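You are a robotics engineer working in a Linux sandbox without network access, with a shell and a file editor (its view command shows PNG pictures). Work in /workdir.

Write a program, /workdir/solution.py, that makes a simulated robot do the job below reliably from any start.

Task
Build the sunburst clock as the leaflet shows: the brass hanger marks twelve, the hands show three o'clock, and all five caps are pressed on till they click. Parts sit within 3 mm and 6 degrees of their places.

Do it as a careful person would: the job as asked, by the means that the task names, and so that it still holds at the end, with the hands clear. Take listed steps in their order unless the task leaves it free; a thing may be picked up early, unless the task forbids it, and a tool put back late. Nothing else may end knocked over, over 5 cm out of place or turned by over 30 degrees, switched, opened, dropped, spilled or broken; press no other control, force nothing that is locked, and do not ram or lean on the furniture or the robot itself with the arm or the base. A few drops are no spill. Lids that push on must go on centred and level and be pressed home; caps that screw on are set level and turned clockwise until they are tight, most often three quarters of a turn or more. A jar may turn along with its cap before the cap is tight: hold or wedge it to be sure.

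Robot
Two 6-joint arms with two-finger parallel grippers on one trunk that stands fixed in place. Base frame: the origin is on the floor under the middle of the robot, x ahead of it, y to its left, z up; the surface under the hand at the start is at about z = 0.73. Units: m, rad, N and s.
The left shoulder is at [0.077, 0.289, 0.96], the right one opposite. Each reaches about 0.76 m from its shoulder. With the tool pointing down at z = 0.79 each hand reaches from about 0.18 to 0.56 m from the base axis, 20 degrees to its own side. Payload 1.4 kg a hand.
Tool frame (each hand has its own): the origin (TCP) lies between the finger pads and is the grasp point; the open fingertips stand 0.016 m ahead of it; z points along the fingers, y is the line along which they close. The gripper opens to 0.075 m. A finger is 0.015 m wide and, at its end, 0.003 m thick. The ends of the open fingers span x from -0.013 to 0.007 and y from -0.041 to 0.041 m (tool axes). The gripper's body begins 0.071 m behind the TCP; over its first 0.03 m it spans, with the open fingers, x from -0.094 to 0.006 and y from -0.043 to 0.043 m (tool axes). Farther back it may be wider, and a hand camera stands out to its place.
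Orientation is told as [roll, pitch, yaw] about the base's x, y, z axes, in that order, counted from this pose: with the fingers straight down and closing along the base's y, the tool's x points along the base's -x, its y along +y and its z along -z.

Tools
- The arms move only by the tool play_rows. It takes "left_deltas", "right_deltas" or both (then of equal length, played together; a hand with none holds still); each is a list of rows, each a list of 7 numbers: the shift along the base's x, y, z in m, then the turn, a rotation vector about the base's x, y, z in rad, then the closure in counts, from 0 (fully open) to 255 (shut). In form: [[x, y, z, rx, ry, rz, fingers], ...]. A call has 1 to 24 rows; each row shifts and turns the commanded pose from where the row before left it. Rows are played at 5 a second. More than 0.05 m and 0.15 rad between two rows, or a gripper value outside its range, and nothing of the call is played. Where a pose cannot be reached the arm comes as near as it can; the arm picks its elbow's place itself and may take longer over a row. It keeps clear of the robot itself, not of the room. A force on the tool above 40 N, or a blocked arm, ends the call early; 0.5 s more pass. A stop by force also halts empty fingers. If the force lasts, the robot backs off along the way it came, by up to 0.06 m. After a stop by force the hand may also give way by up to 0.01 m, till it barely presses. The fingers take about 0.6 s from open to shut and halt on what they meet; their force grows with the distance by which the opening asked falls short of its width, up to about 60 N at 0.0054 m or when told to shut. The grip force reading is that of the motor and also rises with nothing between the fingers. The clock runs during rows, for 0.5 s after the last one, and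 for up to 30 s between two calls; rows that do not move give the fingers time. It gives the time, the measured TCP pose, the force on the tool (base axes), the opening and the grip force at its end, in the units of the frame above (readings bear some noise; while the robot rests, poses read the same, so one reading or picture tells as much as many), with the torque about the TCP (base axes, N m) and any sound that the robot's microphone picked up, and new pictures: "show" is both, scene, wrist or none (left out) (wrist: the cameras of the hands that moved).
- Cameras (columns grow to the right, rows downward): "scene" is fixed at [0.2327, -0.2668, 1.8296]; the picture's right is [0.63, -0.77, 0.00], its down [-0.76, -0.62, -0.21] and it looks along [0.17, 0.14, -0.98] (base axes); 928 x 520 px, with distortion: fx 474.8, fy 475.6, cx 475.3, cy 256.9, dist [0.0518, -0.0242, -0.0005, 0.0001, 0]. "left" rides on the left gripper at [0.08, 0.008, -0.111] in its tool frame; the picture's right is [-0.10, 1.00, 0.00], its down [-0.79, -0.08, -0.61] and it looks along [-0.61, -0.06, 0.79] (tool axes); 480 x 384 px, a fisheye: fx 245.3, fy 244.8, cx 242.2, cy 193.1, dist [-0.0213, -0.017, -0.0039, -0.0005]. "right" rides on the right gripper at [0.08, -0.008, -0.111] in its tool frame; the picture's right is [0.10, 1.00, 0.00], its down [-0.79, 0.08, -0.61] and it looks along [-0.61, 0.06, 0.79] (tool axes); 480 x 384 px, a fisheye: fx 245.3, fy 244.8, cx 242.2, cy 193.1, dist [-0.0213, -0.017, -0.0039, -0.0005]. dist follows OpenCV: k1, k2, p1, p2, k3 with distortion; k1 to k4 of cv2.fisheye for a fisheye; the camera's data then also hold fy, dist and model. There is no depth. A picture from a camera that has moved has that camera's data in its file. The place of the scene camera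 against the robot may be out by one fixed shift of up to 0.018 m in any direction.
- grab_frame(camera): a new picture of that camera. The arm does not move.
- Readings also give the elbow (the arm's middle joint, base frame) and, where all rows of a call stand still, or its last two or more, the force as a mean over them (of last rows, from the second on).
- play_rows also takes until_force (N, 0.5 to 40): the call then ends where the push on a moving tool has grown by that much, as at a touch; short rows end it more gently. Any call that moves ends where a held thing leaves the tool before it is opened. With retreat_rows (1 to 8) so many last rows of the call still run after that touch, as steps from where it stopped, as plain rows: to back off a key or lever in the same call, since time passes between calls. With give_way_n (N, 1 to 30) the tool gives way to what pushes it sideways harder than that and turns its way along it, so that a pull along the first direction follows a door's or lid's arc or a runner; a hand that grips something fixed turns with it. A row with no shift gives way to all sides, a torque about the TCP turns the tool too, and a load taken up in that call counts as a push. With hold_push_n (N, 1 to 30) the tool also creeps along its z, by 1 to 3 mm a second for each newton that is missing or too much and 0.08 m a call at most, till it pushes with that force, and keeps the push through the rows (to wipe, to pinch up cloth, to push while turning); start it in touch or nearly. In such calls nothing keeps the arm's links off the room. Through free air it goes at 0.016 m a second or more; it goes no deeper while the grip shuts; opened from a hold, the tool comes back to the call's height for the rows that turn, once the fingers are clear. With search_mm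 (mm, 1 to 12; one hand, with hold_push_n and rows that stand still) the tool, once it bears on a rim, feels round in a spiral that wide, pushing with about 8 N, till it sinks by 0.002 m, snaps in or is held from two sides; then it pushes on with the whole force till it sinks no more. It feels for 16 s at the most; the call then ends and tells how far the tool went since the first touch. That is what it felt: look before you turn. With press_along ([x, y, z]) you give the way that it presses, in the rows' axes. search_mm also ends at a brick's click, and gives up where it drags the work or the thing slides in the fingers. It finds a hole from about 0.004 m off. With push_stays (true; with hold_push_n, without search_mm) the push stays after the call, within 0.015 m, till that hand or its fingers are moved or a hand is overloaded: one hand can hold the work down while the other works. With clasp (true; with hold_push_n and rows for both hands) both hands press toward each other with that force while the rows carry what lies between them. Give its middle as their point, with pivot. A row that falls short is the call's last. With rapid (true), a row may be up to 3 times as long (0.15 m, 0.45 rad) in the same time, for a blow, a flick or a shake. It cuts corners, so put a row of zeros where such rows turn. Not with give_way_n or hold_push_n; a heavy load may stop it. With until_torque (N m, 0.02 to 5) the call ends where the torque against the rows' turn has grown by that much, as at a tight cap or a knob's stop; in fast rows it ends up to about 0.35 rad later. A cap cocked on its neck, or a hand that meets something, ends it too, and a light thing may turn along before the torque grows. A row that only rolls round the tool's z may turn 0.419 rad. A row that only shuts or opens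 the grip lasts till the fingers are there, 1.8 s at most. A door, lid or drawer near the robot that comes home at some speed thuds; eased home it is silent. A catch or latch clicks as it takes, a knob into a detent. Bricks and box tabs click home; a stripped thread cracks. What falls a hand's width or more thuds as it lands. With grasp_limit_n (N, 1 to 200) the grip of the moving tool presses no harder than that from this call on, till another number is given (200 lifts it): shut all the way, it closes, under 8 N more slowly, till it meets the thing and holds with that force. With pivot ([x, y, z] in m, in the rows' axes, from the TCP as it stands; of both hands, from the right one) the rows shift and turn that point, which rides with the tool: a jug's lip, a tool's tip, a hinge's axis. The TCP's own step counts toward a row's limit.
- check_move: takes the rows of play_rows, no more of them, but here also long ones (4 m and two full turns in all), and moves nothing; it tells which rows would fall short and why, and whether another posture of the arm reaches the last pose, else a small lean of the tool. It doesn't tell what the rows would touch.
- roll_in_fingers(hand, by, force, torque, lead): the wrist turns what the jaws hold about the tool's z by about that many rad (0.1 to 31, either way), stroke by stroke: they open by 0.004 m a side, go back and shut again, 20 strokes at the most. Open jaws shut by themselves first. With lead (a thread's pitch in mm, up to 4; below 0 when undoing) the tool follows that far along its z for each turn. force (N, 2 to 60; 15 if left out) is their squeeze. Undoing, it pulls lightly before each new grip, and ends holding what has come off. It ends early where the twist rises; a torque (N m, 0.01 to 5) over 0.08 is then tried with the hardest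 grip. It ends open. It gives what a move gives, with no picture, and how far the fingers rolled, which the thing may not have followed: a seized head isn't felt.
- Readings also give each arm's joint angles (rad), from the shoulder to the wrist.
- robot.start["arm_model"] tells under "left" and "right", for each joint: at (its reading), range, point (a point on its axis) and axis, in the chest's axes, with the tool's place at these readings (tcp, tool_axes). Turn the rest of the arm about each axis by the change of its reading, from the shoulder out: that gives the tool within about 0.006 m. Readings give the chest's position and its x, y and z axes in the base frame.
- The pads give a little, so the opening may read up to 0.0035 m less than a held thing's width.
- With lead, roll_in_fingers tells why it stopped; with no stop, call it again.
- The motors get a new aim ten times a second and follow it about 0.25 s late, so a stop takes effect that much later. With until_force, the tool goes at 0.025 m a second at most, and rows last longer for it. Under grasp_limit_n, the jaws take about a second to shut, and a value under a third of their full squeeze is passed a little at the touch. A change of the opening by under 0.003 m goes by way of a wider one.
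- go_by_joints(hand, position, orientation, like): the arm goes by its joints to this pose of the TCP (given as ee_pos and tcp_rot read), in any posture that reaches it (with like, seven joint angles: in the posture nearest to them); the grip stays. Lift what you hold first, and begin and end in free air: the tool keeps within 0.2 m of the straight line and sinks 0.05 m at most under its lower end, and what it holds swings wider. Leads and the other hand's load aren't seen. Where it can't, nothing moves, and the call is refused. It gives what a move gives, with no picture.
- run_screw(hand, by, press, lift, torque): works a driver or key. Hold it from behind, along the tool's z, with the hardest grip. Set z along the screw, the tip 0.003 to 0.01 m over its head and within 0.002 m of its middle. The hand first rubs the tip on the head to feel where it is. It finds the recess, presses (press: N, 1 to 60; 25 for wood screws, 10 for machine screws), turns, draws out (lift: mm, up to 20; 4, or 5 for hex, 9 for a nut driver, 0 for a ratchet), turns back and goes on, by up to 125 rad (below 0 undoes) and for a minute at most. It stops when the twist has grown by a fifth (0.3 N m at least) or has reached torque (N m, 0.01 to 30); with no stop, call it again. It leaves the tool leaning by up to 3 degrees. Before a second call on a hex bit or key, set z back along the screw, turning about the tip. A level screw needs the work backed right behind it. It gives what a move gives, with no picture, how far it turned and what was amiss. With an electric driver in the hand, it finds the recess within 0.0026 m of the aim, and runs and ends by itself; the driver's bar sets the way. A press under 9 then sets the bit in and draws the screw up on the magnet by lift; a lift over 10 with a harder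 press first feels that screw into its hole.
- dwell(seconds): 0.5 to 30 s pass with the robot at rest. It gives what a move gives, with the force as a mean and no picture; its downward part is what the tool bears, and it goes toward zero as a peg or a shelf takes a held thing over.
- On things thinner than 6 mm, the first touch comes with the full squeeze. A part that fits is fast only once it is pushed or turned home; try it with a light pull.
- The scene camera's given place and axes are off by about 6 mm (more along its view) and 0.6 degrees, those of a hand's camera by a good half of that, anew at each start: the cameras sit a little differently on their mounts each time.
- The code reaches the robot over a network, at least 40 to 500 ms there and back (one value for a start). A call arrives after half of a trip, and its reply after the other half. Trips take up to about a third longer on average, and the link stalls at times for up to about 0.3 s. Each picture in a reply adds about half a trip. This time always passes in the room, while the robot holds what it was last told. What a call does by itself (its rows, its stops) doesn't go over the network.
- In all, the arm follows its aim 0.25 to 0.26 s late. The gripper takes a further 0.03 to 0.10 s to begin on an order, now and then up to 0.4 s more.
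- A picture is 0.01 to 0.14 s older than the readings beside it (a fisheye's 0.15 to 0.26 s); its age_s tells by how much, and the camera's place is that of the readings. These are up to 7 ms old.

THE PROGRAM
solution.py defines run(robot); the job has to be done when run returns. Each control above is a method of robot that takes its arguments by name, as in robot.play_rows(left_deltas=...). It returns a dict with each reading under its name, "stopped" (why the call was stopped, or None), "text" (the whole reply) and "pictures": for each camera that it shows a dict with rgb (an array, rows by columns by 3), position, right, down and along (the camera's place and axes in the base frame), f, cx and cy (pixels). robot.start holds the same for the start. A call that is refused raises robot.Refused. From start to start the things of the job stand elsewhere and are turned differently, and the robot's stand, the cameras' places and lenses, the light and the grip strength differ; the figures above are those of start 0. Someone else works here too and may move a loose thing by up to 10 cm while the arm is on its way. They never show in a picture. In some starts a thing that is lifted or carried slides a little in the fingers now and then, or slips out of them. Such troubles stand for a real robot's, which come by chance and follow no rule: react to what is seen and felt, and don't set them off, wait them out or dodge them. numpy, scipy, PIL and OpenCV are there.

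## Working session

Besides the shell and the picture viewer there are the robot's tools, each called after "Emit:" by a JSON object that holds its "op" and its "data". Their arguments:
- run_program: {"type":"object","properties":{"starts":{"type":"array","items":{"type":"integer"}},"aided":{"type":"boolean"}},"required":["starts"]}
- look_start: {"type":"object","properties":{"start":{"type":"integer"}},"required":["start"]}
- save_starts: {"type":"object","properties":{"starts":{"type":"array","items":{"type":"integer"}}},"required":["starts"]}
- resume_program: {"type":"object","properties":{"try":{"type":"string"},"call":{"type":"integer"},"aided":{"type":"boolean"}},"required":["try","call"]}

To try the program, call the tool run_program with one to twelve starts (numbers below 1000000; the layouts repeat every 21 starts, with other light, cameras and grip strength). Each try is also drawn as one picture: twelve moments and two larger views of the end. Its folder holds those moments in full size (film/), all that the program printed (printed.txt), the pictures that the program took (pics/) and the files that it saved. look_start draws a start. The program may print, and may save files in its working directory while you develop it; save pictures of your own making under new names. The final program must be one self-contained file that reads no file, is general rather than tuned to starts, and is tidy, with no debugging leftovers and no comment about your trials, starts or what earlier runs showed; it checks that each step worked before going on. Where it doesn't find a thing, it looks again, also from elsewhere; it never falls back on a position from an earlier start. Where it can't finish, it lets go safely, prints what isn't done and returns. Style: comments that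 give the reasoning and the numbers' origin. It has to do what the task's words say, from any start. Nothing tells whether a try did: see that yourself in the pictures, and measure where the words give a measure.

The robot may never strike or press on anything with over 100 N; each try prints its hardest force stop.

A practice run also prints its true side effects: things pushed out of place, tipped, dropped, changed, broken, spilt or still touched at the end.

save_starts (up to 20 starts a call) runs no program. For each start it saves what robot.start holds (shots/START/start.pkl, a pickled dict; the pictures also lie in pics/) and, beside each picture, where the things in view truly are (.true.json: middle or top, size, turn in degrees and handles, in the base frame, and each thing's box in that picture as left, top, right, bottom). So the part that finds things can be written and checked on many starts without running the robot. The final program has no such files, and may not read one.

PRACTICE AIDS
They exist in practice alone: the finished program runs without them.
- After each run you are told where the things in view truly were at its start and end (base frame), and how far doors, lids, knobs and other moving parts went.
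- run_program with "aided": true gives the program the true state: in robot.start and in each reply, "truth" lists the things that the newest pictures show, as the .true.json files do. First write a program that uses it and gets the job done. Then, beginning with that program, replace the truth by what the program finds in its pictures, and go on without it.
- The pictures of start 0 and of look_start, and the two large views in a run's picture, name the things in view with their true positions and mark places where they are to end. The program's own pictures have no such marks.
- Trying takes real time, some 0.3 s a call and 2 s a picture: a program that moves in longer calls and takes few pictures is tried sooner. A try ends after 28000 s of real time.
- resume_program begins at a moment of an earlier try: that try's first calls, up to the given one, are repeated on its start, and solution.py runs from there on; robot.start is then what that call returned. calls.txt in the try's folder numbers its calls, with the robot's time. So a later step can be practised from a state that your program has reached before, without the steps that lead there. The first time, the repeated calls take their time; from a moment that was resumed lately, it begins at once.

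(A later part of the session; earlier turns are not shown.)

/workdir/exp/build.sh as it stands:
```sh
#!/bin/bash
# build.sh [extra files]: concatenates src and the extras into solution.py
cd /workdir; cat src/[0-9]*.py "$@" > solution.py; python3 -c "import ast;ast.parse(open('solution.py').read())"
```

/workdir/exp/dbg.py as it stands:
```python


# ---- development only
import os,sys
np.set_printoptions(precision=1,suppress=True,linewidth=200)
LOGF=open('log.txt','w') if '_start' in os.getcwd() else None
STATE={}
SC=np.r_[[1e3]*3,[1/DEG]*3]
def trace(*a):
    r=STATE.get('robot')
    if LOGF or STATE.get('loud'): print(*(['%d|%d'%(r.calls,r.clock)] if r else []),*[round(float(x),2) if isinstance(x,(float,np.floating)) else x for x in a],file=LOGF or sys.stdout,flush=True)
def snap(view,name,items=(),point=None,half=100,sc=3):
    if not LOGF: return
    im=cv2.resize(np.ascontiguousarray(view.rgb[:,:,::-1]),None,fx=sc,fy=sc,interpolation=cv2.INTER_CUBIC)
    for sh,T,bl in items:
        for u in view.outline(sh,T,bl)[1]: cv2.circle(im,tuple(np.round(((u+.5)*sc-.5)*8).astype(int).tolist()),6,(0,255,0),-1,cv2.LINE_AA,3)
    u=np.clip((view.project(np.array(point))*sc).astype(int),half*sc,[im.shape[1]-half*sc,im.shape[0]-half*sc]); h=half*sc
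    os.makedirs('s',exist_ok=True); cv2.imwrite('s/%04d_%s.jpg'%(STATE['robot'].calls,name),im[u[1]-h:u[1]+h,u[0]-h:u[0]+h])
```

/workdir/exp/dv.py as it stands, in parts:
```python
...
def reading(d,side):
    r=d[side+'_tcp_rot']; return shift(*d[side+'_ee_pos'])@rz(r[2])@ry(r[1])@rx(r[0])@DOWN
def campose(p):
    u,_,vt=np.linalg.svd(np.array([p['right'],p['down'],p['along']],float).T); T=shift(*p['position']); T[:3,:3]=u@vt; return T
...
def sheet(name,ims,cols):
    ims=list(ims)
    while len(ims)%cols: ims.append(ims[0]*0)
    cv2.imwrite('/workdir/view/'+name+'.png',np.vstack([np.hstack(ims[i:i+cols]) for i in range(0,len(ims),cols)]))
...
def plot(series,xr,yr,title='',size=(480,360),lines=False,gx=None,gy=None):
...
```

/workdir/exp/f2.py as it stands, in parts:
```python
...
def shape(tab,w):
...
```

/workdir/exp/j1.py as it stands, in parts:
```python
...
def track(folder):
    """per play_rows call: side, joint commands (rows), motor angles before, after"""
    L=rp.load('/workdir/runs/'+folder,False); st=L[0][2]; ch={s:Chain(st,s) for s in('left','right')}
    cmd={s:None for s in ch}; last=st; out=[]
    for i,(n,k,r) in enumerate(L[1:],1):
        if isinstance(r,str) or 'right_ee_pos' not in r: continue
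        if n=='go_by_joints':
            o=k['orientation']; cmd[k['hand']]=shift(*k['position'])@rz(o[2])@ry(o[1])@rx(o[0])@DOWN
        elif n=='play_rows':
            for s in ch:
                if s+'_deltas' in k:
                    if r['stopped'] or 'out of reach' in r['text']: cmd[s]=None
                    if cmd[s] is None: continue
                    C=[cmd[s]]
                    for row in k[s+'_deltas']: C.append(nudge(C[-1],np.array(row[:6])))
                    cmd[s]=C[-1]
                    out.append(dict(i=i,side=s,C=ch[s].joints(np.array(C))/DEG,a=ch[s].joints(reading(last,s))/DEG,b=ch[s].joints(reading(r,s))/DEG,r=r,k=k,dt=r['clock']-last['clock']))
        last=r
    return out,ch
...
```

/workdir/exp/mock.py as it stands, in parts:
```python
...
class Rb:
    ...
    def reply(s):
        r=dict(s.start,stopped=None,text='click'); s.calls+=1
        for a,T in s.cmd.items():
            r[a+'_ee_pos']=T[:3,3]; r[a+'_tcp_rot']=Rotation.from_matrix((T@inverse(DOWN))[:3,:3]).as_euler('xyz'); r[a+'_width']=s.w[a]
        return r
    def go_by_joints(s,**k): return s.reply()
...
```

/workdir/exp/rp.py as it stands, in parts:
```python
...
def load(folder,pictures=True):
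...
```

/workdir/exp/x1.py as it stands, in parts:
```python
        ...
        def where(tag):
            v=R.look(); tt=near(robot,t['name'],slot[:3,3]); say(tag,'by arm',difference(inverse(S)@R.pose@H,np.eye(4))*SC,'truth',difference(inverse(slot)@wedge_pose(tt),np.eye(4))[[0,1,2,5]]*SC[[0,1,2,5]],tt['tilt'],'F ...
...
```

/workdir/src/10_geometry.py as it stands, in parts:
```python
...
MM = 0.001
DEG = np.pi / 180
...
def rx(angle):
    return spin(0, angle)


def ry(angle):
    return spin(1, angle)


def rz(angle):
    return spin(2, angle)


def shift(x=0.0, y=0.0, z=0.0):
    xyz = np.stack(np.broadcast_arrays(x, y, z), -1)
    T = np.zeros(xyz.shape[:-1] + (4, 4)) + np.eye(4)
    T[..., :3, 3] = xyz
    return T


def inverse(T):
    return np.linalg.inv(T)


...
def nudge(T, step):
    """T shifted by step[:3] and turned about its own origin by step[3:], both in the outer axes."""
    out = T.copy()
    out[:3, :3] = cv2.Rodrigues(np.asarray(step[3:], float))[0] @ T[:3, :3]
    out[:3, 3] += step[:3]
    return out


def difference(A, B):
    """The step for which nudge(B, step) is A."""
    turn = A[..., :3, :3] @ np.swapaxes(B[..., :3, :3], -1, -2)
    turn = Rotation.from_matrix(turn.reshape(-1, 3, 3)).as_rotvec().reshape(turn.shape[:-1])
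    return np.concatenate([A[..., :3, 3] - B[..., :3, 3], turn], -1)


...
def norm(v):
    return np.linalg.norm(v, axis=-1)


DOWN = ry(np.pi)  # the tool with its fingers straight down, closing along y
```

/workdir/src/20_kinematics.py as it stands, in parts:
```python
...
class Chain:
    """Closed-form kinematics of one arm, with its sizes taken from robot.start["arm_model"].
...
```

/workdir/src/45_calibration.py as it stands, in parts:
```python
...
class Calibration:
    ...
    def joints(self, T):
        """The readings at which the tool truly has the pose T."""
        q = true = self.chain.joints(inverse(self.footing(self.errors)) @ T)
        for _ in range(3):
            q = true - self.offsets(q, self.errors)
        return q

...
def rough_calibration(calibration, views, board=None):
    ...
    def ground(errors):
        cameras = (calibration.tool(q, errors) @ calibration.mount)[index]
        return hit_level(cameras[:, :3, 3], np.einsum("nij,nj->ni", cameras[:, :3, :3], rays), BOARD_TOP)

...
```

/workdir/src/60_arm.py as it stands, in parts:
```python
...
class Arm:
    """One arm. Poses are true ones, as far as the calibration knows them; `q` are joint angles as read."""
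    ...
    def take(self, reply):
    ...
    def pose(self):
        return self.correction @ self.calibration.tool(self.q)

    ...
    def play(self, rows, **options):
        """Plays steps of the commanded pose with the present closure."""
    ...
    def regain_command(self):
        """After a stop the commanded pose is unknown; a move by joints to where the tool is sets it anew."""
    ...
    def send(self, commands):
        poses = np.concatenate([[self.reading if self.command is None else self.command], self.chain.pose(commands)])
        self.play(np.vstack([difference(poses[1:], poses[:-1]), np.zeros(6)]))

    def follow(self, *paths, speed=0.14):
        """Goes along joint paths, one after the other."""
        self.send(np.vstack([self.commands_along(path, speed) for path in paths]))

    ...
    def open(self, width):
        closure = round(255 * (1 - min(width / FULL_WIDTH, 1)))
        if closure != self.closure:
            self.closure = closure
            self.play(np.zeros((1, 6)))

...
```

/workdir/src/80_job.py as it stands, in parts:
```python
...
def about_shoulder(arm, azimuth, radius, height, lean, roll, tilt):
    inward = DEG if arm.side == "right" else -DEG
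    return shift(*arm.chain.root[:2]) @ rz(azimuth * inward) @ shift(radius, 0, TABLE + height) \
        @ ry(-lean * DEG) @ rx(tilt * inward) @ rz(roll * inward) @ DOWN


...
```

```bash
cd /workdir/exp; cat > j3.py <<'E'
from j1 import *
np.set_printoptions(precision=3)
for f in sys.argv[1:]:
    L=rp.load('/workdir/runs/'+f,False); st=L[0][2]; ch={s:Chain(st,s) for s in('left','right')}
    R=[(i,r) for i,(n,k,r) in enumerate(L) if isinstance(r,dict) and 'right_ee_pos' in r]
    idle=[r for i,r in R if 60<i<160]
    print(f,'idle left: pos sd mm',np.std([r['left_ee_pos'] for r in idle],0)*1e3,'rot sd deg',np.std([r['left_tcp_rot'] for r in idle],0)/DEG,'joints',np.std([r['left_joint angles'] for r in idle],0)/DEG,'elbow',np.std([r['left_elbow'] for r in idle],0)*1e3)
    c=ch['right']; J=np.array([r['right_joint angles'] for i,r in R])[:,[0,1,3,4,5,6]]; P=np.array([reading(r,'right') for i,r in R]); Q=c.joints(P)
    A=np.array([np.polyfit(J[:,k],Q[:,k],1) for k in range(6)]); print(A.T)
    sg=np.sign(A[:,0]); off=np.median(Q-J*sg,0); E=Q-J*sg-off; print('off',off/DEG,'sd',E.std(0)/DEG)
    d=difference(P,c.pose(J*sg+off))*SC; print('pose vs FK(joints) sd',d.std(0),'mean',d.mean(0))
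    last=st; D=[]
    for i,(n,k,r) in enumerate(L[1:],1):
        if isinstance(r,str): continue
        if n=='grab_frame' and k['camera']=='right':
            C=campose(r['pictures']['right']); j=np.array(last['right_joint angles'])[[0,1,3,4,5,6]]
            D.append([inverse(reading(last,'right'))@C,inverse(c.pose(j*sg+off))@C])
        elif 'right_ee_pos' in r: last=r
    D=np.array(D)
    for k,n in enumerate(('pose','joints')): d=difference(D[:,k],D[0,k])*SC; print('camera vs',n,'mad',1.48*np.median(abs(d-np.median(d,0)),0),'sd',d.std(0))
print({k:v for k,v in r['pictures'].get('right',L[0][2]['pictures']['right']).items()})
print(st['arm_model']['right']['at'],st['right_joint angles'])
E
python3 j3.py 017_start24 017_start45
```

```text
017_start24 idle left: pos sd mm [0.18  0.12  0.096] rot sd deg [0.062 0.103 0.   ] joints [0.016 0.1   0.    0.086 0.072 0.029 0.062] elbow [0.362 0.446 0.259]
[[ 0.999  1.001  1.001  1.001  0.999  1.   ]
 [ 0.    -0.    -0.242  0.24  -1.57   0.   ]]
off [  0.009   0.01  -13.806  13.794 -89.992   0.005] sd [0.039 0.082 0.145 0.103 0.049 0.051]
pose vs FK(joints) sd [0.269 0.284 0.323 0.05  0.064 0.059] mean [-0.001 -0.004 -0.018  0.004  0.007  0.   ]
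camera vs pose mad [0.24  0.267 0.198 0.058 0.057 0.04 ] sd [0.359 0.286 0.267 0.056 0.101 0.042]
camera vs joints mad [0.347 0.232 0.348 0.066 0.048 0.061] sd [0.402 0.281 0.35  0.07  0.099 0.059]
017_start45 idle left: pos sd mm [0.167 0.141 0.134] rot sd deg [0.031 0.043 0.055] joints [0.022 0.105 0.    0.088 0.057 0.028 0.05 ] elbow [0.337 0.383 0.434]
[[ 1.     0.998  0.998  0.998  1.     1.   ]
 [-0.     0.    -0.235  0.241 -1.571 -0.   ]]
off [ -0.009  -0.043 -13.692  13.732 -89.998  -0.007] sd [0.041 0.086 0.151 0.099 0.047 0.052]
pose vs FK(joints) sd [0.285 0.273 0.267 0.05  0.063 0.061] mean [-0.011 -0.013 -0.012  0.001  0.001  0.002]
camera vs pose mad [0.303 0.309 0.196 0.049 0.048 0.051] sd [0.394 0.416 0.281 0.067 0.059 0.071]
camera vs joints mad [0.335 0.297 0.249 0.061 0.065 0.069] sd [0.43  0.442 0.335 0.074 0.07  0.084]
{'position': array([ 0.24 , -0.238,  1.123]), 'right': array([-0.097,  0.995,  0.008]), 'down': array([0.784, 0.071, 0.616]), 'along': array([ 0.613,  0.066, -0.787]), 'f': 245.3, 'cx': 242.2, 'cy': 193.1, 'fy': 244.8, 'dist': array([-0.021, -0.017, -0.004, -0.001]), 'model': 'fisheye', 'age_s': 0.233, 'rgb': 62350011}
[0.22375, 0.15621, 0.0, 1.52594, 1.45142, 1.56399, 0.2234] [0.223, 0.155, 0.0, 1.525, 1.452, 1.564, 0.223]
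```

```bash
cd /workdir/exp; cat > j4.py <<'E'
from j1 import *
L=rp.load('/workdir/runs/017_start24',False)
for i in list(range(60,74))+[100,130,160]:
    r=L[i][2]
    if 'left_ee_pos' in r: print(i,r['clock'],r['left_ee_pos'],r['left_tcp_rot'],r['left_joint angles'],r['chest position'])
p=L[62][2]['pictures']['right']; print(p['position'].tolist(),p['right'].tolist(),p['age_s'], L[62][2]['text'][:200], L[62][2].keys())
E
python3 j4.py; head -c 1500 lead.py
```

```text
60 115.7 [0.2886, 0.4545, 0.9302] [-0.01, 0.059, 0.592] [-0.599, 0.253, 0.0, 1.749, 1.197, 1.56, -0.007] [-0.0001, 0.0, 0.96]
61 117.5 [0.2886, 0.4546, 0.9303] [-0.01, 0.059, 0.592] [-0.599, 0.253, 0.0, 1.749, 1.197, 1.56, -0.007] [-0.0001, 0.0, 0.96]
63 119.5 [0.2886, 0.4546, 0.9303] [-0.01, 0.057, 0.592] [-0.599, 0.253, 0.0, 1.749, 1.197, 1.56, -0.007] [-0.0001, 0.0, 0.96]
64 121.8 [0.2887, 0.4547, 0.9303] [-0.01, 0.057, 0.592] [-0.599, 0.255, 0.0, 1.749, 1.197, 1.56, -0.007] [-0.0001, 0.0, 0.96]
65 123.5 [0.2887, 0.4547, 0.9303] [-0.01, 0.057, 0.592] [-0.599, 0.255, 0.0, 1.747, 1.197, 1.56, -0.007] [-0.0001, 0.0, 0.96]
66 125.7 [0.2887, 0.4548, 0.9303] [-0.01, 0.057, 0.592] [-0.599, 0.255, 0.0, 1.747, 1.197, 1.56, -0.007] [-0.0001, 0.0, 0.96]
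68 127.7 [0.2888, 0.4548, 0.9304] [-0.01, 0.057, 0.592] [-0.599, 0.255, 0.0, 1.747, 1.197, 1.56, -0.007] [-0.0001, 0.0, 0.96]
69 130.2 [0.2888, 0.4548, 0.9304] [-0.01, 0.057, 0.592] [-0.599, 0.255, 0.0, 1.747, 1.199, 1.56, -0.007] [-0.0001, 0.0, 0.96]
70 131.9 [0.2888, 0.4549, 0.9304] [-0.01, 0.057, 0.592] [-0.6, 0.255, 0.0, 1.747, 1.199, 1.56, -0.007] [-0.0001, 0.0, 0.96]
72 133.9 [0.2889, 0.4549, 0.9304] [-0.01, 0.057, 0.592] [-0.6, 0.255, 0.0, 1.747, 1.199, 1.56, -0.007] [-0.0001, 0.0, 0.96]
100 177.7 [0.2893, 0.455, 0.9305] [-0.012, 0.059, 0.592] [-0.6, 0.257, 0.0, 1.744, 1.199, 1.56, -0.009] [-0.0001, 0.0, 0.96]
130 232.2 [0.2892, 0.455, 0.9303] [-0.012, 0.061, 0.592] [-0.6, 0.258, 0.0, 1.744, 1.201, 1.559, -0.009] [-0.0001, 0.0, 0.96]
160 280.6 [0.2891, 0.4549, 0.9302] [-0.014, 0.063, 0.592] [-0.6, 0.26, 0.0, 1.742, 1.201, 1.559, -0.01] [-0.0001, 0.0, 0.96]
[0.463, -0.3507, 0.909] [-0.9972, -0.0574, -0.0473] 0.202 taken dict_keys(['stopped', 'text', 'taken', 'truth', 'pictures'])
from dv import *
def data(folder,side='right'):
    L=rp.load('/workdir/runs/'+folder,False); st=L[0][2]; ch=Chain(st,side); cmd=None; rd=reading(st,side); out=[]
    for i,(n,k,r) in enumerate(L[1:],1):
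        if isinstance(r,str) or side+'_ee_pos' not in r: continue
        prev=rd; rd=reading(r,side); c0=cmd
        if n=='go_by_joints' and k['hand']==side: cmd=prev
        elif n=='play_rows' and side+'_deltas' in k and cmd is not None:
            rows=np.array(k[side+'_deltas'])
            for row in rows: cmd=nudge(cmd,row[:6])
            if r['stopped']: cmd=None; continue
            if abs(rows[-1,:6]).max()<1e-9:
                q,q0,qc,qc0=[ch.joints(T) for T in (rd,prev,cmd,c0)]
                out.append(np.r_[i,q,q-q0,qc-q,qc-qc0])
    return np.array(out)
if __name__=='__main__':
    Ds=[data(f) for f in sys.argv[1:]]
    sheet('m',[plot([(np.arcsinh(D[:,7+j]/DEG/.1),D[:,13+j]/DEG) for D in Ds],(-8,8),(-1.6,1.6),'joint %d lead vs asinh(move/.1deg)'%j) for j in range(6)],3)
```

```bash
cd /workdir/exp; cat > j5.py <<'E'
from j1 import *
T=[]
for f in ['017_start24','017_start45','017_start66','016_start3','016_start7','016_start24','016_start45']:
    t,ch=track(f); T+=[dict(x,f=f) for x in t if x['side']=='right']
pickle.dump(T,open('T.pkl','wb'))
B=np.array([t['b'] for t in T]); M=np.array([t['b']-t['a'] for t in T]); Ld=np.array([t['C'][-1]-t['b'] for t in T]); F=np.array([abs(t['r']['right_ft_force'][2]) for t in T])
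ims=[]
for j in (1,2,3):
    ims.append(plot([(B[m,2],Ld[m,j]) for m in ((M[:,j]>.3)&(M[:,j]<4)&(F<3),(M[:,j]<-.3)&(M[:,j]>-4)&(F<3))],(10,130),(-2.4,2.4),'j%d lead vs elbow, small moves + blue, - red'%j))
for j in (1,2,3):
    ims.append(plot([(B[m,2],Ld[m,j]) for m in ((M[:,j]>4)&(F<3),(M[:,j]<-4)&(F<3))],(10,130),(-2.4,2.4),'j%d big moves'%j))
sheet('m',ims,3)
E
python3 j5.py
```

```text
(no output)
```

View /workdir/view/m.png

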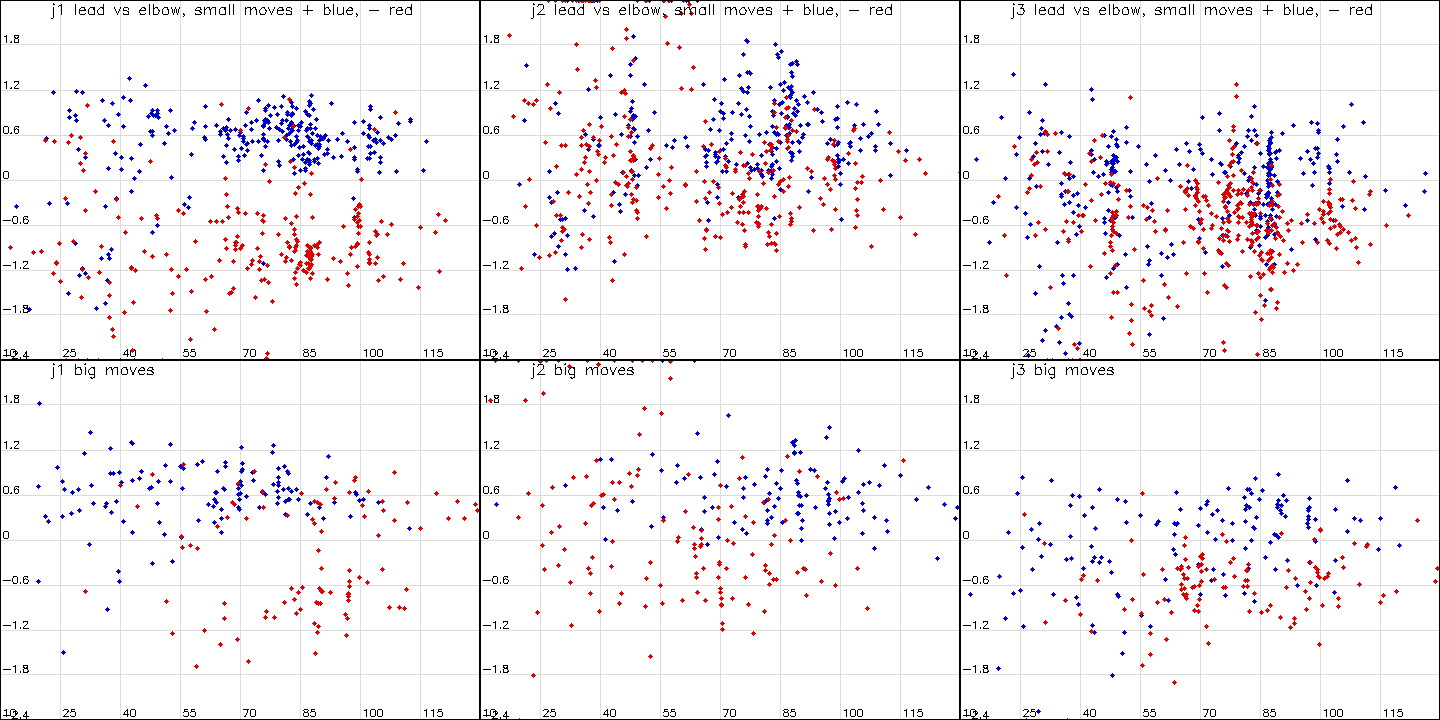

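```bash
cd /workdir; cat > exp/x7.py <<'E'


def run(robot):
    n=int(os.getcwd().split('start')[-1]); arm=Arm(robot,'right'); arm.regain_command(); c=arm.chain
    P=about_shoulder(arm,*((0,.40,.11,0,0,0) if n==3 else (0,.555,.11,22,0,0)))
    q0=c.joints(P); arm.follow(np.linspace(arm.q,q0,30)); arm.send(q0[None])
    for _ in range(3): arm.play(np.zeros((1,6)))
    st=np.cumsum([1]*6+[-1]*12+[1]*6)
    def gbj(T):
        arm.take(robot.go_by_joints(hand='right',position=T[:3,3].tolist(),orientation=Rotation.from_matrix((T@inverse(DOWN))[:3,:3]).as_euler('xyz').tolist(),like=list(arm.reply['right_joint angles']))); arm.command=T
    for s in st: arm.send((q0+np.eye(6)[2]*s*.3*DEG)[None])
    for s in st: gbj(c.pose(q0+np.eye(6)[2]*s*.3*DEG))
    for s in st: arm.send((q0+np.eye(6)[1]*s*.35*DEG)[None])
    for s in st: arm.send(c.joints(shift(x=s*MM)@P)[None])
    for s in st: gbj(shift(x=s*MM)@P)
E
exp/build.sh exp/dbg.py exp/x7.py exp/rec.py
```

```text
(no output)
```

Emit:
{"op": "run_program", "data": {"starts": [3,24], "aided": true}}

```text
start 3: the program ran to its end; ended at 145 s after 126 calls; force stops 0; side effects: none; picture: runs/018_start3/film.png
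truly, at the start (base frame, m): padauk clock wedge middle [0.289, -0.23, 0.742], turned 25.0 degrees; maple clock wedge middle [0.277, -0.373, 0.737], turned 87.0 degrees; walnut clock wedge middle [0.305, -0.015, 0.743], turned -21.0 degrees; padauk clock wedge middle [0.501, -0.416, 0.746], turned -87.0 degrees; maple clock wedge middle [0.544, 0.092, 0.746], turned -63.0 degrees; walnut clock wedge middle [0.394, -0.65, 0.737], turned -153.0 degrees; padauk clock wedge middle [0.286, 0.096, 0.737], turned 96.0 degrees; maple clock wedge middle [0.483, -0.536, 0.746], turned 180.0 degrees; walnut clock wedge middle [0.451, 0.089, 0.746], turned -73.0 degrees; padauk clock wedge middle [0.381, -0.397, 0.746], turned -116.0 degrees; maple clock wedge middle [0.433, 0.227, 0.741], turned -180.0 degrees; walnut clock wedge middle [0.53, -0.615, 0.737], turned -16.0 degrees; clock rosette middle [0.655, -0.302, 0.735], turned -68.0 degrees; short hour hand middle [0.565, -0.418, 0.75], turned -90.0 degrees; long minute hand middle [0.597, -0.518, 0.75], turned -90.0 degrees; brass clock cap middle [0.407, -0.039, 0.745], turned 124.0 degrees
truly, at the end (base frame, m): padauk clock wedge middle [0.289, -0.23, 0.742], turned 25.0 degrees; maple clock wedge middle [0.277, -0.373, 0.737], turned 87.0 degrees; walnut clock wedge middle [0.305, -0.015, 0.743], turned -21.0 degrees; padauk clock wedge middle [0.501, -0.416, 0.746], turned -87.0 degrees; maple clock wedge middle [0.544, 0.092, 0.746], turned -63.0 degrees; walnut clock wedge middle [0.394, -0.65, 0.737], turned -153.0 degrees; padauk clock wedge middle [0.286, 0.096, 0.737], turned 96.0 degrees; maple clock wedge middle [0.483, -0.536, 0.746], turned 180.0 degrees; walnut clock wedge middle [0.451, 0.089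, 0.746], turned -73.0 degrees; padauk clock wedge middle [0.381, -0.397, 0.746], turned -116.0 degrees; maple clock wedge middle [0.433, 0.227, 0.741], turned -180.0 degrees; walnut clock wedge middle [0.53, -0.615, 0.737], turned -16.0 degrees; clock rosette middle [0.655, -0.302, 0.735], turned -68.0 degrees; short hour hand middle [0.565, -0.418, 0.75], turned -90.0 degrees; long minute hand middle [0.597, -0.518, 0.75], turned -90.0 degrees; brass clock cap middle [0.407, -0.039, 0.745], turned 124.0 degrees
cpu 1

start 24: the program ran to its end; ended at 129 s after 126 calls; force stops 0; side effects: none; picture: runs/018_start24/film.png
truly, at the start (base frame, m): padauk clock wedge middle [0.289, -0.23, 0.742], turned 25.0 degrees; maple clock wedge middle [0.277, -0.373, 0.737], turned 87.0 degrees; walnut clock wedge middle [0.305, -0.015, 0.743], turned -21.0 degrees; padauk clock wedge middle [0.501, -0.416, 0.746], turned -87.0 degrees; maple clock wedge middle [0.544, 0.092, 0.746], turned -63.0 degrees; walnut clock wedge middle [0.394, -0.65, 0.737], turned -153.0 degrees; padauk clock wedge middle [0.286, 0.096, 0.737], turned 96.0 degrees; maple clock wedge middle [0.483, -0.536, 0.746], turned 180.0 degrees; walnut clock wedge middle [0.451, 0.089, 0.746], turned -73.0 degrees; padauk clock wedge middle [0.381, -0.397, 0.746], turned -116.0 degrees; maple clock wedge middle [0.433, 0.227, 0.741], turned -180.0 degrees; walnut clock wedge middle [0.53, -0.615, 0.737], turned -16.0 degrees; clock rosette middle [0.655, -0.302, 0.735], turned -68.0 degrees; short hour hand middle [0.565, -0.418, 0.75], turned -90.0 degrees; long minute hand middle [0.597, -0.518, 0.75], turned -90.0 degrees; brass clock cap middle [0.407, -0.039, 0.745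], turned 124.0 degrees
truly, at the end (base frame, m): padauk clock wedge middle [0.289, -0.23, 0.742], turned 25.0 degrees; maple clock wedge middle [0.277, -0.373, 0.737], turned 87.0 degrees; walnut clock wedge middle [0.305, -0.015, 0.743], turned -21.0 degrees; padauk clock wedge middle [0.501, -0.416, 0.746], turned -87.0 degrees; maple clock wedge middle [0.544, 0.092, 0.746], turned -63.0 degrees; walnut clock wedge middle [0.394, -0.65, 0.737], turned -153.0 degrees; padauk clock wedge middle [0.286, 0.096, 0.737], turned 96.0 degrees; maple clock wedge middle [0.483, -0.536, 0.746], turned 180.0 degrees; walnut clock wedge middle [0.451, 0.089, 0.746], turned -73.0 degrees; padauk clock wedge middle [0.381, -0.397, 0.746], turned -116.0 degrees; maple clock wedge middle [0.433, 0.227, 0.741], turned -180.0 degrees; walnut clock wedge middle [0.53, -0.615, 0.737], turned -16.0 degrees; clock rosette middle [0.655, -0.302, 0.735], turned -68.0 degrees; short hour hand middle [0.565, -0.418, 0.75], turned -90.0 degrees; long minute hand middle [0.597, -0.518, 0.75], turned -90.0 degrees; brass clock cap middle [0.407, -0.039, 0.745], turned 124.0 degrees
cpu 1
```

```bash
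cd /workdir/exp; cat > j6.py <<'E'
from j1 import *
ims=[]
for f in ['018_start3','018_start24']:
    L=rp.load('/workdir/runs/'+f,False); st=L[0][2]; c=Chain(st,'right'); cmd=None; C=[];J=[]
    off=np.array([0,0,-13.75,13.75,-90,0])
    for n,k,r in L[1:]:
        if n=='go_by_joints': o=k['orientation']; cmd=shift(*k['position'])@rz(o[2])@ry(o[1])@rx(o[0])@DOWN
        else:
            for row in k['right_deltas']: cmd=nudge(cmd,np.array(row[:6]))
        C.append(c.joints(cmd)/DEG); J.append(np.array(r['right_joint angles'])[[0,1,3,4,5,6]]/DEG+off)
    C,J=np.array(C)[2:],np.array(J)[2:]; print(C[0]); x=np.arange(len(C))
    for j in (1,2,3): ims.append(plot([(x,C[:,j]-C[0,j]),(x,J[:,j]-C[0,j])],(0,128),(-4,4),f+' j%d'%j,size=(640,300),lines=True,gx=[3,27,51,75,99]))
sheet('m',[ims[i] for i in (0,3,1,4,2,5)],2)
E
python3 j6.py
```

```text
[ 0.   43.55 62.81 73.64 -0.    0.  ]
[ 0.   62.22 28.61 67.16  0.    0.  ]
```

View /workdir/view/m.png

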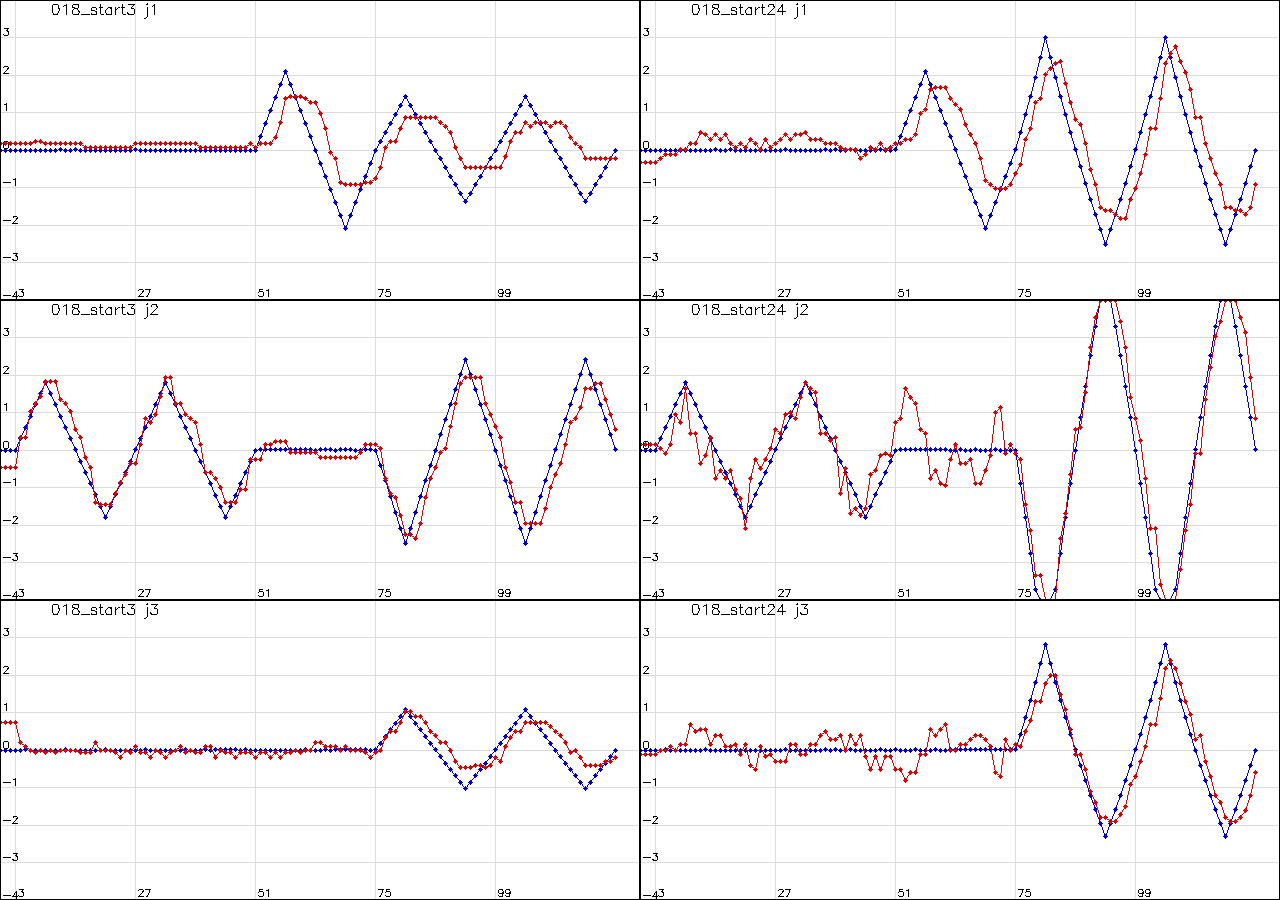

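```bash
cd /workdir/exp; which gcc g++ cc clang tcc; python3 -c "import numba" ; cat > k7.py <<'E'
from j1 import *
OFF=np.array([0,0,-13.75,13.75,-90,0])*DEG
def seq(f):
    L=rp.load('/workdir/runs/'+f,False); st=L[0][2]; c=Chain(st,'right'); cmd=None; out=[]; last=st
    J=lambda r:np.array(r['right_joint angles'])[[0,1,3,4,5,6]]+OFF
    for i,(n,k,r) in enumerate(L[1:],1):
        if isinstance(r,str) or 'right_ee_pos' not in r: continue
        if n=='go_by_joints' and k['hand']=='right': o=k['orientation']; cmd=shift(*k['position'])@rz(o[2])@ry(o[1])@rx(o[0])@DOWN; out.append((i,'g',[cmd],J(last),J(r)))
        elif n=='play_rows' and 'right_deltas' in k:
            if r['stopped'] or 'out of reach' in r['text']: cmd=None
            if cmd is not None:
                C=[]
                for row in k['right_deltas']: cmd=nudge(cmd,np.array(row[:6])); C.append(cmd)
                out.append((i,'p',C,J(last),J(r)))
        last=r
    return c,out
def jac(c,q): return difference(c.pose(q+1e-6*np.eye(6)),c.pose(q)).T*1e6
def prep(f,lo=0,hi=10**9):
    c,S=seq(f); out=[]
    for i,n,C,a,b in S:
        if lo<=i<=hi:
            Q=c.joints(np.array(C)); out.append((i,n,Q,[jac(c,q) for q in Q],a,b))
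    return out
def sim(D,P):
    """P: arrays over candidates. Returns the IK's joint targets after each call (linearised about the exact solution)."""
    lam,w,tp,tr,seed=P; N=len(lam); q=None; out=[]; W=np.c_[np.ones((N,3)),np.repeat(w[:,None],3,1)]
    for i,n,Q,Js,a,b in D:
        q=np.tile(a,(N,1)) if q is None else np.where((seed>0)[:,None]|(n=='g'),a,q)
        rows=[]
        for qe,J in zip(Q,Js):
            JW=W[:,:,None]*J; G=np.linalg.solve(np.swapaxes(JW,1,2)@JW+lam[:,None,None]**2*np.eye(6),np.swapaxes(JW,1,2)@JW)
            for it in range(40):
                e=(qe-q)@J.T; go=(norm(e[:,:3])>tp)|(norm(e[:,3:])>tr)
                if not go.any(): break
                q=q+go[:,None]*np.einsum('nij,nj->ni',G,qe-q)
            rows.append(q)
        out.append(np.array(rows))
    return out
def score(D,T,js=(1,2,3)):
    N=T[0].shape[1]; tot=[]
    for j in js:
        best=np.full(N,9.)
        for h in np.arange(0,1.2,.1)*DEG:
            for m in np.arange(-.5,.51,.1)*DEG:
                E=np.array([np.clip(d[4][j],t[-1][:,j]-m-h,t[-1][:,j]-m+h)-d[5][j] for d,t in zip(D,T)])/DEG
                best=np.minimum(best,np.sqrt((E**2).mean(0)))
        tot.append(best)
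    return np.array(tot).T
if __name__=='__main__':
    P=np.array(list(product([.01,.02,.03,.05,.1],[.05,.1,.15,.2,.3,.5,1],[1e-7,2e-4,5e-4,1e-3,2e-3],[1e-6,.002,.005,.01,.02],[0,1]))).T
    R=[]
    for f in ['018_start24','018_start3']:
        D=[d for d in prep(f,4) if d[1]=='p']; R.append(score(D,sim(D,P)))
    R=np.hstack(R); np.set_printoptions(precision=3)
    print('exact',R[np.flatnonzero((P[0]==.01)&(P[1]==1)&(P[2]==1e-7)&(P[3]==1e-6))[0]])
    for k in np.argsort((R**2).sum(1))[:12]: print(P[:,k]*(1,1,1e3,1e3,1),R[k])
E
time OMP_NUM_THREADS=1 python3 k7.py
```

```text
exact [0.19  0.504 0.259 0.098 0.193 0.105]
[0.01 0.2  2.   5.   1.  ] [0.192 0.503 0.248 0.099 0.193 0.106]
[0.01 0.5  2.   5.   1.  ] [0.192 0.502 0.253 0.098 0.193 0.105]
[0.01 1.   2.   5.   1.  ] [0.191 0.501 0.254 0.098 0.193 0.105]
[0.02 1.   2.   5.   1.  ] [0.192 0.504 0.248 0.099 0.192 0.106]
[0.01 0.3  2.   5.   1.  ] [0.193 0.503 0.251 0.099 0.193 0.105]
[0.02 0.5  2.   5.   1.  ] [0.193 0.504 0.248 0.099 0.192 0.106]
[0.01 0.15 2.   5.   1.  ] [0.192 0.505 0.248 0.099 0.192 0.106]
[ 0.01  0.5   2.   10.    1.  ] [0.192 0.502 0.252 0.098 0.201 0.097]
[ 0.01  0.5   2.   20.    1.  ] [0.192 0.502 0.252 0.098 0.201 0.097]
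[ 0.01  0.2   2.   10.    1.  ] [0.192 0.504 0.248 0.099 0.201 0.097]
[ 0.01  0.2   2.   20.    1.  ] [0.192 0.504 0.248 0.099 0.201 0.097]
[ 0.01  1.    2.   20.    1.  ] [0.191 0.502 0.253 0.098 0.201 0.096]which: no gcc in (/usr/local/sbin:/usr/local/bin:/usr/sbin:/usr/bin:/sbin:/bin)
which: no g++ in (/usr/local/sbin:/usr/local/bin:/usr/sbin:/usr/bin:/sbin:/bin)
which: no cc in (/usr/local/sbin:/usr/local/bin:/usr/sbin:/usr/bin:/sbin:/bin)
which: no clang in (/usr/local/sbin:/usr/local/bin:/usr/sbin:/usr/bin:/sbin:/bin)
which: no tcc in (/usr/local/sbin:/usr/local/bin:/usr/sbin:/usr/bin:/sbin:/bin)
Traceback (most recent call last):
  File "<string>", line 1, in <module>
    import numba
ModuleNotFoundError: No module named 'numba'

real	0m4.858s
user	0m4.783s
sys	0m0.064s
```

```bash
cd /workdir/exp; cat > k8.py <<'E'
from k7 import *
def sim2(D,P,mode,ticks=5):
    # P: N x [loglam, logw, logtp, logtr, h1,h2,h3, m1,m2,m3, rate]
    N=len(P); lam,w,tp,tr=np.exp(P[:,:4].T); h=P[:,4:7]*DEG; m=P[:,7:10]*DEG; rate=P[:,10:11].clip(.1,1); out=[]
    W=np.c_[np.ones((N,2)),w]
    for i,n,Q,Js,a,b in D:
        q=np.tile(a[1:4],(N,1))
        for r,(qe,J) in enumerate(zip(Q,Js)):
            A=(rz(-qe[0])[:3,:3]); Jp=np.vstack([(A@J[:3,1:4])[[0,2]],np.ones(3)]); JW=W[:,:,None]*Jp; H=np.swapaxes(JW,1,2)@JW
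            G=np.linalg.solve(H+lam[:,None,None]**2*np.eye(3),H)
            for t in range(2 if r<len(Q)-1 else 2+ticks):
                if mode=='reg': aim=q+np.einsum('nij,nj->ni',G,qe[1:4]-q)
                else:
                    aim=q
                    for it in range(12):
                        e=(qe[1:4]-aim)@Jp.T; go=(norm(e[:,:2])>tp)|(abs(e[:,2])>tr)
                        if not go.any(): break
                        aim=aim+go[:,None]*np.einsum('nij,nj->ni',G,qe[1:4]-aim)
                q=q+rate*(np.clip(q,aim-m-h,aim-m+h)-q)
        out.append(q-b[1:4])
    return np.array(out)/DEG
def cem(f,mu,sd,n=300,it=14):
    rng=np.random.default_rng(0); mu,sd=np.array(mu,float),np.array(sd,float)
    for _ in range(it):
        P=mu+sd*rng.standard_normal((n,len(mu))); P[0]=mu; s=f(P); e=P[np.argsort(s)[:n//8]]; mu,sd=e.mean(0),.8*e.std(0)+.2*sd
    return mu,sd
if __name__=='__main__':
  for f in ['018_start24','018_start3']:
    D=[d for d in prep(f,4) if d[1]=='p']
    for mode in ('reg','tol'):
        mu,sd=cem(lambda P:(sim2(D,P,mode)**2).mean((0,2)),[-3.5,-1,-7,-5,.8,.3,.3,-.1,0,0,.6],[1,.8,1,1,.3,.2,.2,.2,.2,.2,.3])
        print(f,mode,'lam,w,tp,tr',np.exp(mu[:4])*(1e3,1,1e3,1e3),sd[:4],mu[4:],'rms',np.sqrt((sim2(D,mu[None],mode)**2).mean((0,1))))
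E
time OMP_NUM_THREADS=1 python3 k8.py
```

```text
018_start24 reg lam,w,tp,tr [3.63 0.66 1.03 3.36] [0.09 0.27 0.78 0.63] [ 0.73  0.16  0.24 -0.13 -0.22  0.11 -0.13] rms [0.17 0.51 0.25]
018_start24 tol lam,w,tp,tr [ 4.34  0.58  1.07 13.96] [0.21 0.34 0.07 0.44] [ 0.93  0.45  0.31 -0.12 -0.3   0.12  0.18] rms [0.18 0.49 0.25]
018_start3 reg lam,w,tp,tr [17.04  0.52  1.49  4.27] [0.08 0.36 0.56 0.59] [ 0.72  0.14  0.19 -0.18 -0.05 -0.17 -0.04] rms [0.09 0.18 0.1 ]
018_start3 tol lam,w,tp,tr [12.1   0.27  0.29  6.61] [0.15 0.3  0.17 0.55] [ 0.73  0.14  0.2  -0.18 -0.05 -0.16 -0.17] rms [0.09 0.18 0.1 ]
real	0m4.720s
user	0m4.662s
sys	0m0.056s
```

```bash
cd /workdir/exp; cat > j7.py <<'E'
from k7 import *
c,S=seq('018_start24'); L=rp.load('/workdir/runs/018_start24',False); q0=c.joints(S[2][2][-1]); P0=c.pose(q0)
for i,n,C,a,b in S[2:17]+S[53:78]:
    r=L[i][2]; d=difference(reading(r,'right'),C[-1])*SC
    print(i,'cmd',((c.joints(C[-1])-q0)/DEG)[1:4],'is',((b-q0)/DEG)[1:4],'pose-cmd x z pitch',d[[0,2,4]],'F',r['right_ft_force'][::2],r['right_torque'][1])
E
python3 j7.py
```

```text
3 cmd [0. 0. 0.] is [-0.34  0.15 -0.13] pose-cmd x z pitch [ 0.7   2.3  -0.29] F [-8.6, -0.6] -0.06
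4 cmd [0. 0. 0.] is [-0.34  0.15 -0.13] pose-cmd x z pitch [ 0.8   2.4  -0.29] F [-8.5, -1.4] -0.05
5 cmd [0. 0. 0.] is [-0.34  0.15 -0.13] pose-cmd x z pitch [ 0.8   2.4  -0.29] F [-9.6, -1.0] -0.03
6 cmd [0. 0. 0.] is [-0.34  0.15 -0.13] pose-cmd x z pitch [ 0.8   2.5  -0.29] F [-8.9, -0.8] -0.06
7 cmd [-0.   0.3 -0. ] is [-0.23  0.03 -0.01] pose-cmd x z pitch [ 1.68  3.48 -0.47] F [-4.8, 0.6] -0.03
8 cmd [-0.   0.6  0. ] is [-0.11 -0.08 -0.01] pose-cmd x z pitch [ 3.06  4.94 -0.77] F [-0.4, -0.9] 0.0
9 cmd [-0.   0.9 -0. ] is [-0.11  0.15  0.1 ] pose-cmd x z pitch [ 3.55  5.7  -0.9 ] F [3.6, 1.6] 0.01
10 cmd [-0.   1.2 -0. ] is [-0.11  0.95 -0.01] pose-cmd x z pitch [ 1.66  2.76 -0.4 ] F [3.8, -0.4] 0.01
11 cmd [-0.   1.5 -0. ] is [0.   0.72 0.16] pose-cmd x z pitch [ 2.96  4.01 -0.58] F [3.4, 1.0] 0.01
12 cmd [-0.   1.8 -0. ] is [0.   1.64 0.16] pose-cmd x z pitch [-0.12  1.05  0.03] F [-10.2, -1.1] -0.05
13 cmd [-0.   1.5 -0. ] is [0.17 0.44 0.67] pose-cmd x z pitch [ 1.36  3.71 -0.18] F [-8.6, -0.1] -0.03
14 cmd [-0.   1.2 -0. ] is [0.17 0.44 0.5 ] pose-cmd x z pitch [ 0.76  1.46 -0.11] F [5.6, 0.5] 0.04
15 cmd [-0.   0.9 -0. ] is [ 0.46 -0.37  0.56] pose-cmd x z pitch [ 1.65  1.7  -0.1 ] F [1.3, 0.9] 0.02
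16 cmd [0.  0.6 0. ] is [ 0.4  -0.14  0.56] pose-cmd x z pitch [0.16 0.14 0.2 ] F [-0.5, -0.2] 0.02
17 cmd [-0.   0.3 -0. ] is [0.29 0.32 0.16] pose-cmd x z pitch [-1.42 -3.12  0.5 ] F [-12.5, -0.9] -0.13
54 cmd [ 0. -0.  0.] is [ 0.17  0.72 -0.53] pose-cmd x z pitch [-1.2 -4.9  0.4] F [-8.5, -0.8] -0.06
55 cmd [ 0.35  0.   -0.  ] is [ 0.17  0.84 -0.53] pose-cmd x z pitch [-0.96 -1.83  0.16] F [-7.1, -1.0] -0.03
56 cmd [0.7 0.  0. ] is [ 0.29  1.64 -0.82] pose-cmd x z pitch [-2.79 -4.07  0.5 ] F [-13.1, -2.4] -0.09
57 cmd [ 1.05  0.   -0.  ] is [ 0.29  1.41 -0.59] pose-cmd x z pitch [-1.91  0.18  0.04] F [-5.8, -0.8] -0.05
58 cmd [1.4 0.  0. ] is [ 0.4   1.24 -0.59] pose-cmd x z pitch [-0.31  3.33 -0.43] F [0.8, 2.1] 0.12
59 cmd [1.75 0.   0.  ] is [ 0.98  0.55 -0.13] pose-cmd x z pitch [ 0.21  4.68 -0.38] F [-10.0, -0.5] -0.06
60 cmd [2.1 0.  0. ] is [ 1.09  0.44 -0.13] pose-cmd x z pitch [ 1.06  7.52 -0.73] F [-5.6, 0.2] 0.01
61 cmd [1.75 0.   0.  ] is [ 1.61 -0.77  0.56] pose-cmd x z pitch [ 1.01  4.78 -0.38] F [-10.7, -1.2] -0.09
62 cmd [1.4 0.  0. ] is [ 1.66 -0.54  0.39] pose-cmd x z pitch [ 0.59  0.53 -0.03] F [-7.2, -1.3] 0.0
63 cmd [ 1.05  0.   -0.  ] is [ 1.66 -0.88  0.56] pose-cmd x z pitch [-0.31 -2.02  0.32] F [-6.6, 0.4] -0.05
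64 cmd [0.7 0.  0. ] is [ 1.66 -0.94  0.67] pose-cmd x z pitch [-0.59 -4.37  0.62] F [15.0, 0.2] 0.08
65 cmd [0.35 0.   0.  ] is [ 1.38 -0.25 -0.01] pose-cmd x z pitch [-1.06 -8.03  0.74] F [14.5, 0.1] 0.04
66 cmd [ 0. -0.  0.] is [ 1.21  0.15 -0.01] pose-cmd x z pitch [ -3.1  -11.4    1.32] F [-1.1, -2.4] -0.04
67 cmd [-0.35  0.    0.  ] is [ 1.09 -0.37  0.16] pose-cmd x z pitch [ -2.32 -11.67   1.27] F [15.0, -0.8] 0.09
68 cmd [-0.7  0.   0. ] is [ 0.69 -0.37  0.16] pose-cmd x z pitch [ -2.03 -10.84   1.21] F [7.5, -0.6] 0.04
69 cmd [-1.05 -0.    0.  ] is [ 0.4  -0.25  0.27] pose-cmd x z pitch [ -2.71 -11.62   1.33] F [-3.2, -2.4] -0.06
70 cmd [-1.4  0.   0. ] is [ 0.17 -0.88  0.39] pose-cmd x z pitch [ -0.87 -10.71   1.11] F [7.1, -1.4] -0.02
71 cmd [-1.75  0.    0.  ] is [-0.23 -0.88  0.39] pose-cmd x z pitch [ -1.02 -10.49   1.06] F [7.6, -0.1] 0.03
72 cmd [-2.1 -0.   0. ] is [-0.8  -0.54  0.27] pose-cmd x z pitch [-1.34 -9.38  1.07] F [10.4, 0.0] 0.05
73 cmd [-1.75  0.    0.  ] is [-0.91 -0.14  0.1 ] pose-cmd x z pitch [-1.32 -7.09  0.83] F [-3.5, -1.8] -0.04
74 cmd [-1.4  0.   0. ] is [-1.03  1.01 -0.59] pose-cmd x z pitch [-2.37 -8.71  0.83] F [3.9, -1.4] 0.02
75 cmd [-1.05 -0.    0.  ] is [-1.03  1.12 -0.7 ] pose-cmd x z pitch [-1.91 -5.52  0.48] F [-0.6, -1.0] -0.01
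76 cmd [-0.7  0.   0. ] is [-1.03 -0.08  0.27] pose-cmd x z pitch [-0.23  3.26 -0.1 ] F [-8.8, -0.6] -0.04
77 cmd [-0.35 -0.    0.  ] is [-0.91  0.15 -0.01] pose-cmd x z pitch [ 0.98  4.63 -0.45] F [10.0, 1.2] 0.03
78 cmd [ 0. -0.  0.] is [-0.63 -0.08  0.16] pose-cmd x z pitch [ 0.6   6.   -0.52] F [-8.4, 0.5] -0.03
```

```bash
cd /workdir/exp; cat > j8.py <<'E'
from k7 import *
for f in ('018_start24','018_start3'):
    c,S=seq(f); q0=c.joints(S[2][2][-1])
    for nm,a in (('elbow',6),('elbow gbj',30),('shoulder',54),('radial',78),('radial gbj',102)):
        print(f[4:],nm.ljust(10),' '.join('%5.2f'%((b-c.joints(C[-1]))[2]/DEG) for i,n,C,_,b in S[a:a+24]))
    print('tool pitch',' '.join('%5.2f'%((b-c.joints(C[-1]))[1:4].sum()/DEG) for i,n,C,_,b in S[78:102]))
E
python3 j8.py
```

```text
start24 elbow      -0.27 -0.68 -0.75 -0.25 -0.78 -0.16 -1.06 -0.76 -1.27 -0.74  0.02 -0.77 -0.24 -0.17  0.36  0.15  0.22 -0.29  0.73  0.95  0.42  0.35  0.33  0.55
start24 elbow gbj   0.14  0.35  0.11 -0.36 -0.09  0.01  0.14  0.32 -0.46 -0.16 -0.04  0.32 -0.87  0.12 -0.78 -0.37 -0.24  0.23  0.85  0.66  0.76  0.52  0.16  0.72
start24 shoulder    0.84  1.64  1.41  1.24  0.55  0.44 -0.77 -0.54 -0.88 -0.94 -0.25  0.15 -0.37 -0.37 -0.25 -0.88 -0.88 -0.54 -0.14  1.01  1.12 -0.08  0.15 -0.08
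start24 radial      0.63  0.35  0.61  0.38  1.41  1.27 -0.14 -0.65  0.38  0.12  0.23  0.55 -0.25 -0.17  0.22  0.23  0.48 -0.28  0.65  1.14  0.90  1.03  0.55  0.84
start24 radial gbj  1.15  1.03  0.66  1.64  1.18  0.47 -0.31 -0.42 -0.43 -0.34 -0.57 -0.08 -0.94 -0.34 -0.30 -0.29 -0.66 -0.39  0.65  1.31  1.02  1.43  1.06  0.84
tool pitch -0.55 -0.67 -0.78 -0.78 -0.67 -0.78 -0.72 -0.09  1.45  1.17  1.17  1.22  1.17  1.17  1.11  1.22  1.22  1.17  1.22  0.82 -0.15 -0.61 -0.84 -0.89
start3 elbow       0.03 -0.27  0.12  0.04 -0.08  0.02  0.32  0.62  0.46  0.64  0.72  0.56  0.63  0.41  0.43 -0.19  0.05  0.35  0.05  0.04  0.02 -0.05 -0.06 -0.36
start3 elbow gbj  -0.14  0.24 -0.17 -0.24 -0.08  0.13  0.43  0.04  0.34  0.36  0.54  0.73  0.46  0.01  0.31  0.44  0.51  0.41  0.11 -0.19 -0.15 -0.45  0.06 -0.24
start3 shoulder   -0.24  0.16  0.16  0.21  0.21  0.21 -0.07 -0.07 -0.07 -0.07 -0.07 -0.07 -0.19 -0.19 -0.19 -0.19 -0.19 -0.19 -0.19 -0.19 -0.07  0.16  0.16  0.16
start3 radial      0.45  0.06  0.08  0.38  0.35  0.26 -0.17 -0.70 -0.72 -0.45 -0.35 -0.47 -0.48 -0.77 -0.60 -0.38 -0.26 -0.48 -0.09  0.31  0.71  0.43  0.55  0.61
start3 radial gbj  0.74  0.35  0.37  0.27  0.69  0.54  0.12 -0.30 -0.72 -0.74 -0.58 -0.65 -0.77 -0.66 -0.49 -0.78 -0.89 -0.77 -0.37  0.14  0.54  0.54  0.55  0.56
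tool pitch -0.44 -0.38 -0.44 -0.55 -0.44 -0.38 -0.38 -0.61 -0.21  0.31  0.60  0.77  0.88  0.88  1.05  1.00  1.05  1.00  1.00  1.05  1.05  0.31  0.08 -0.03
```

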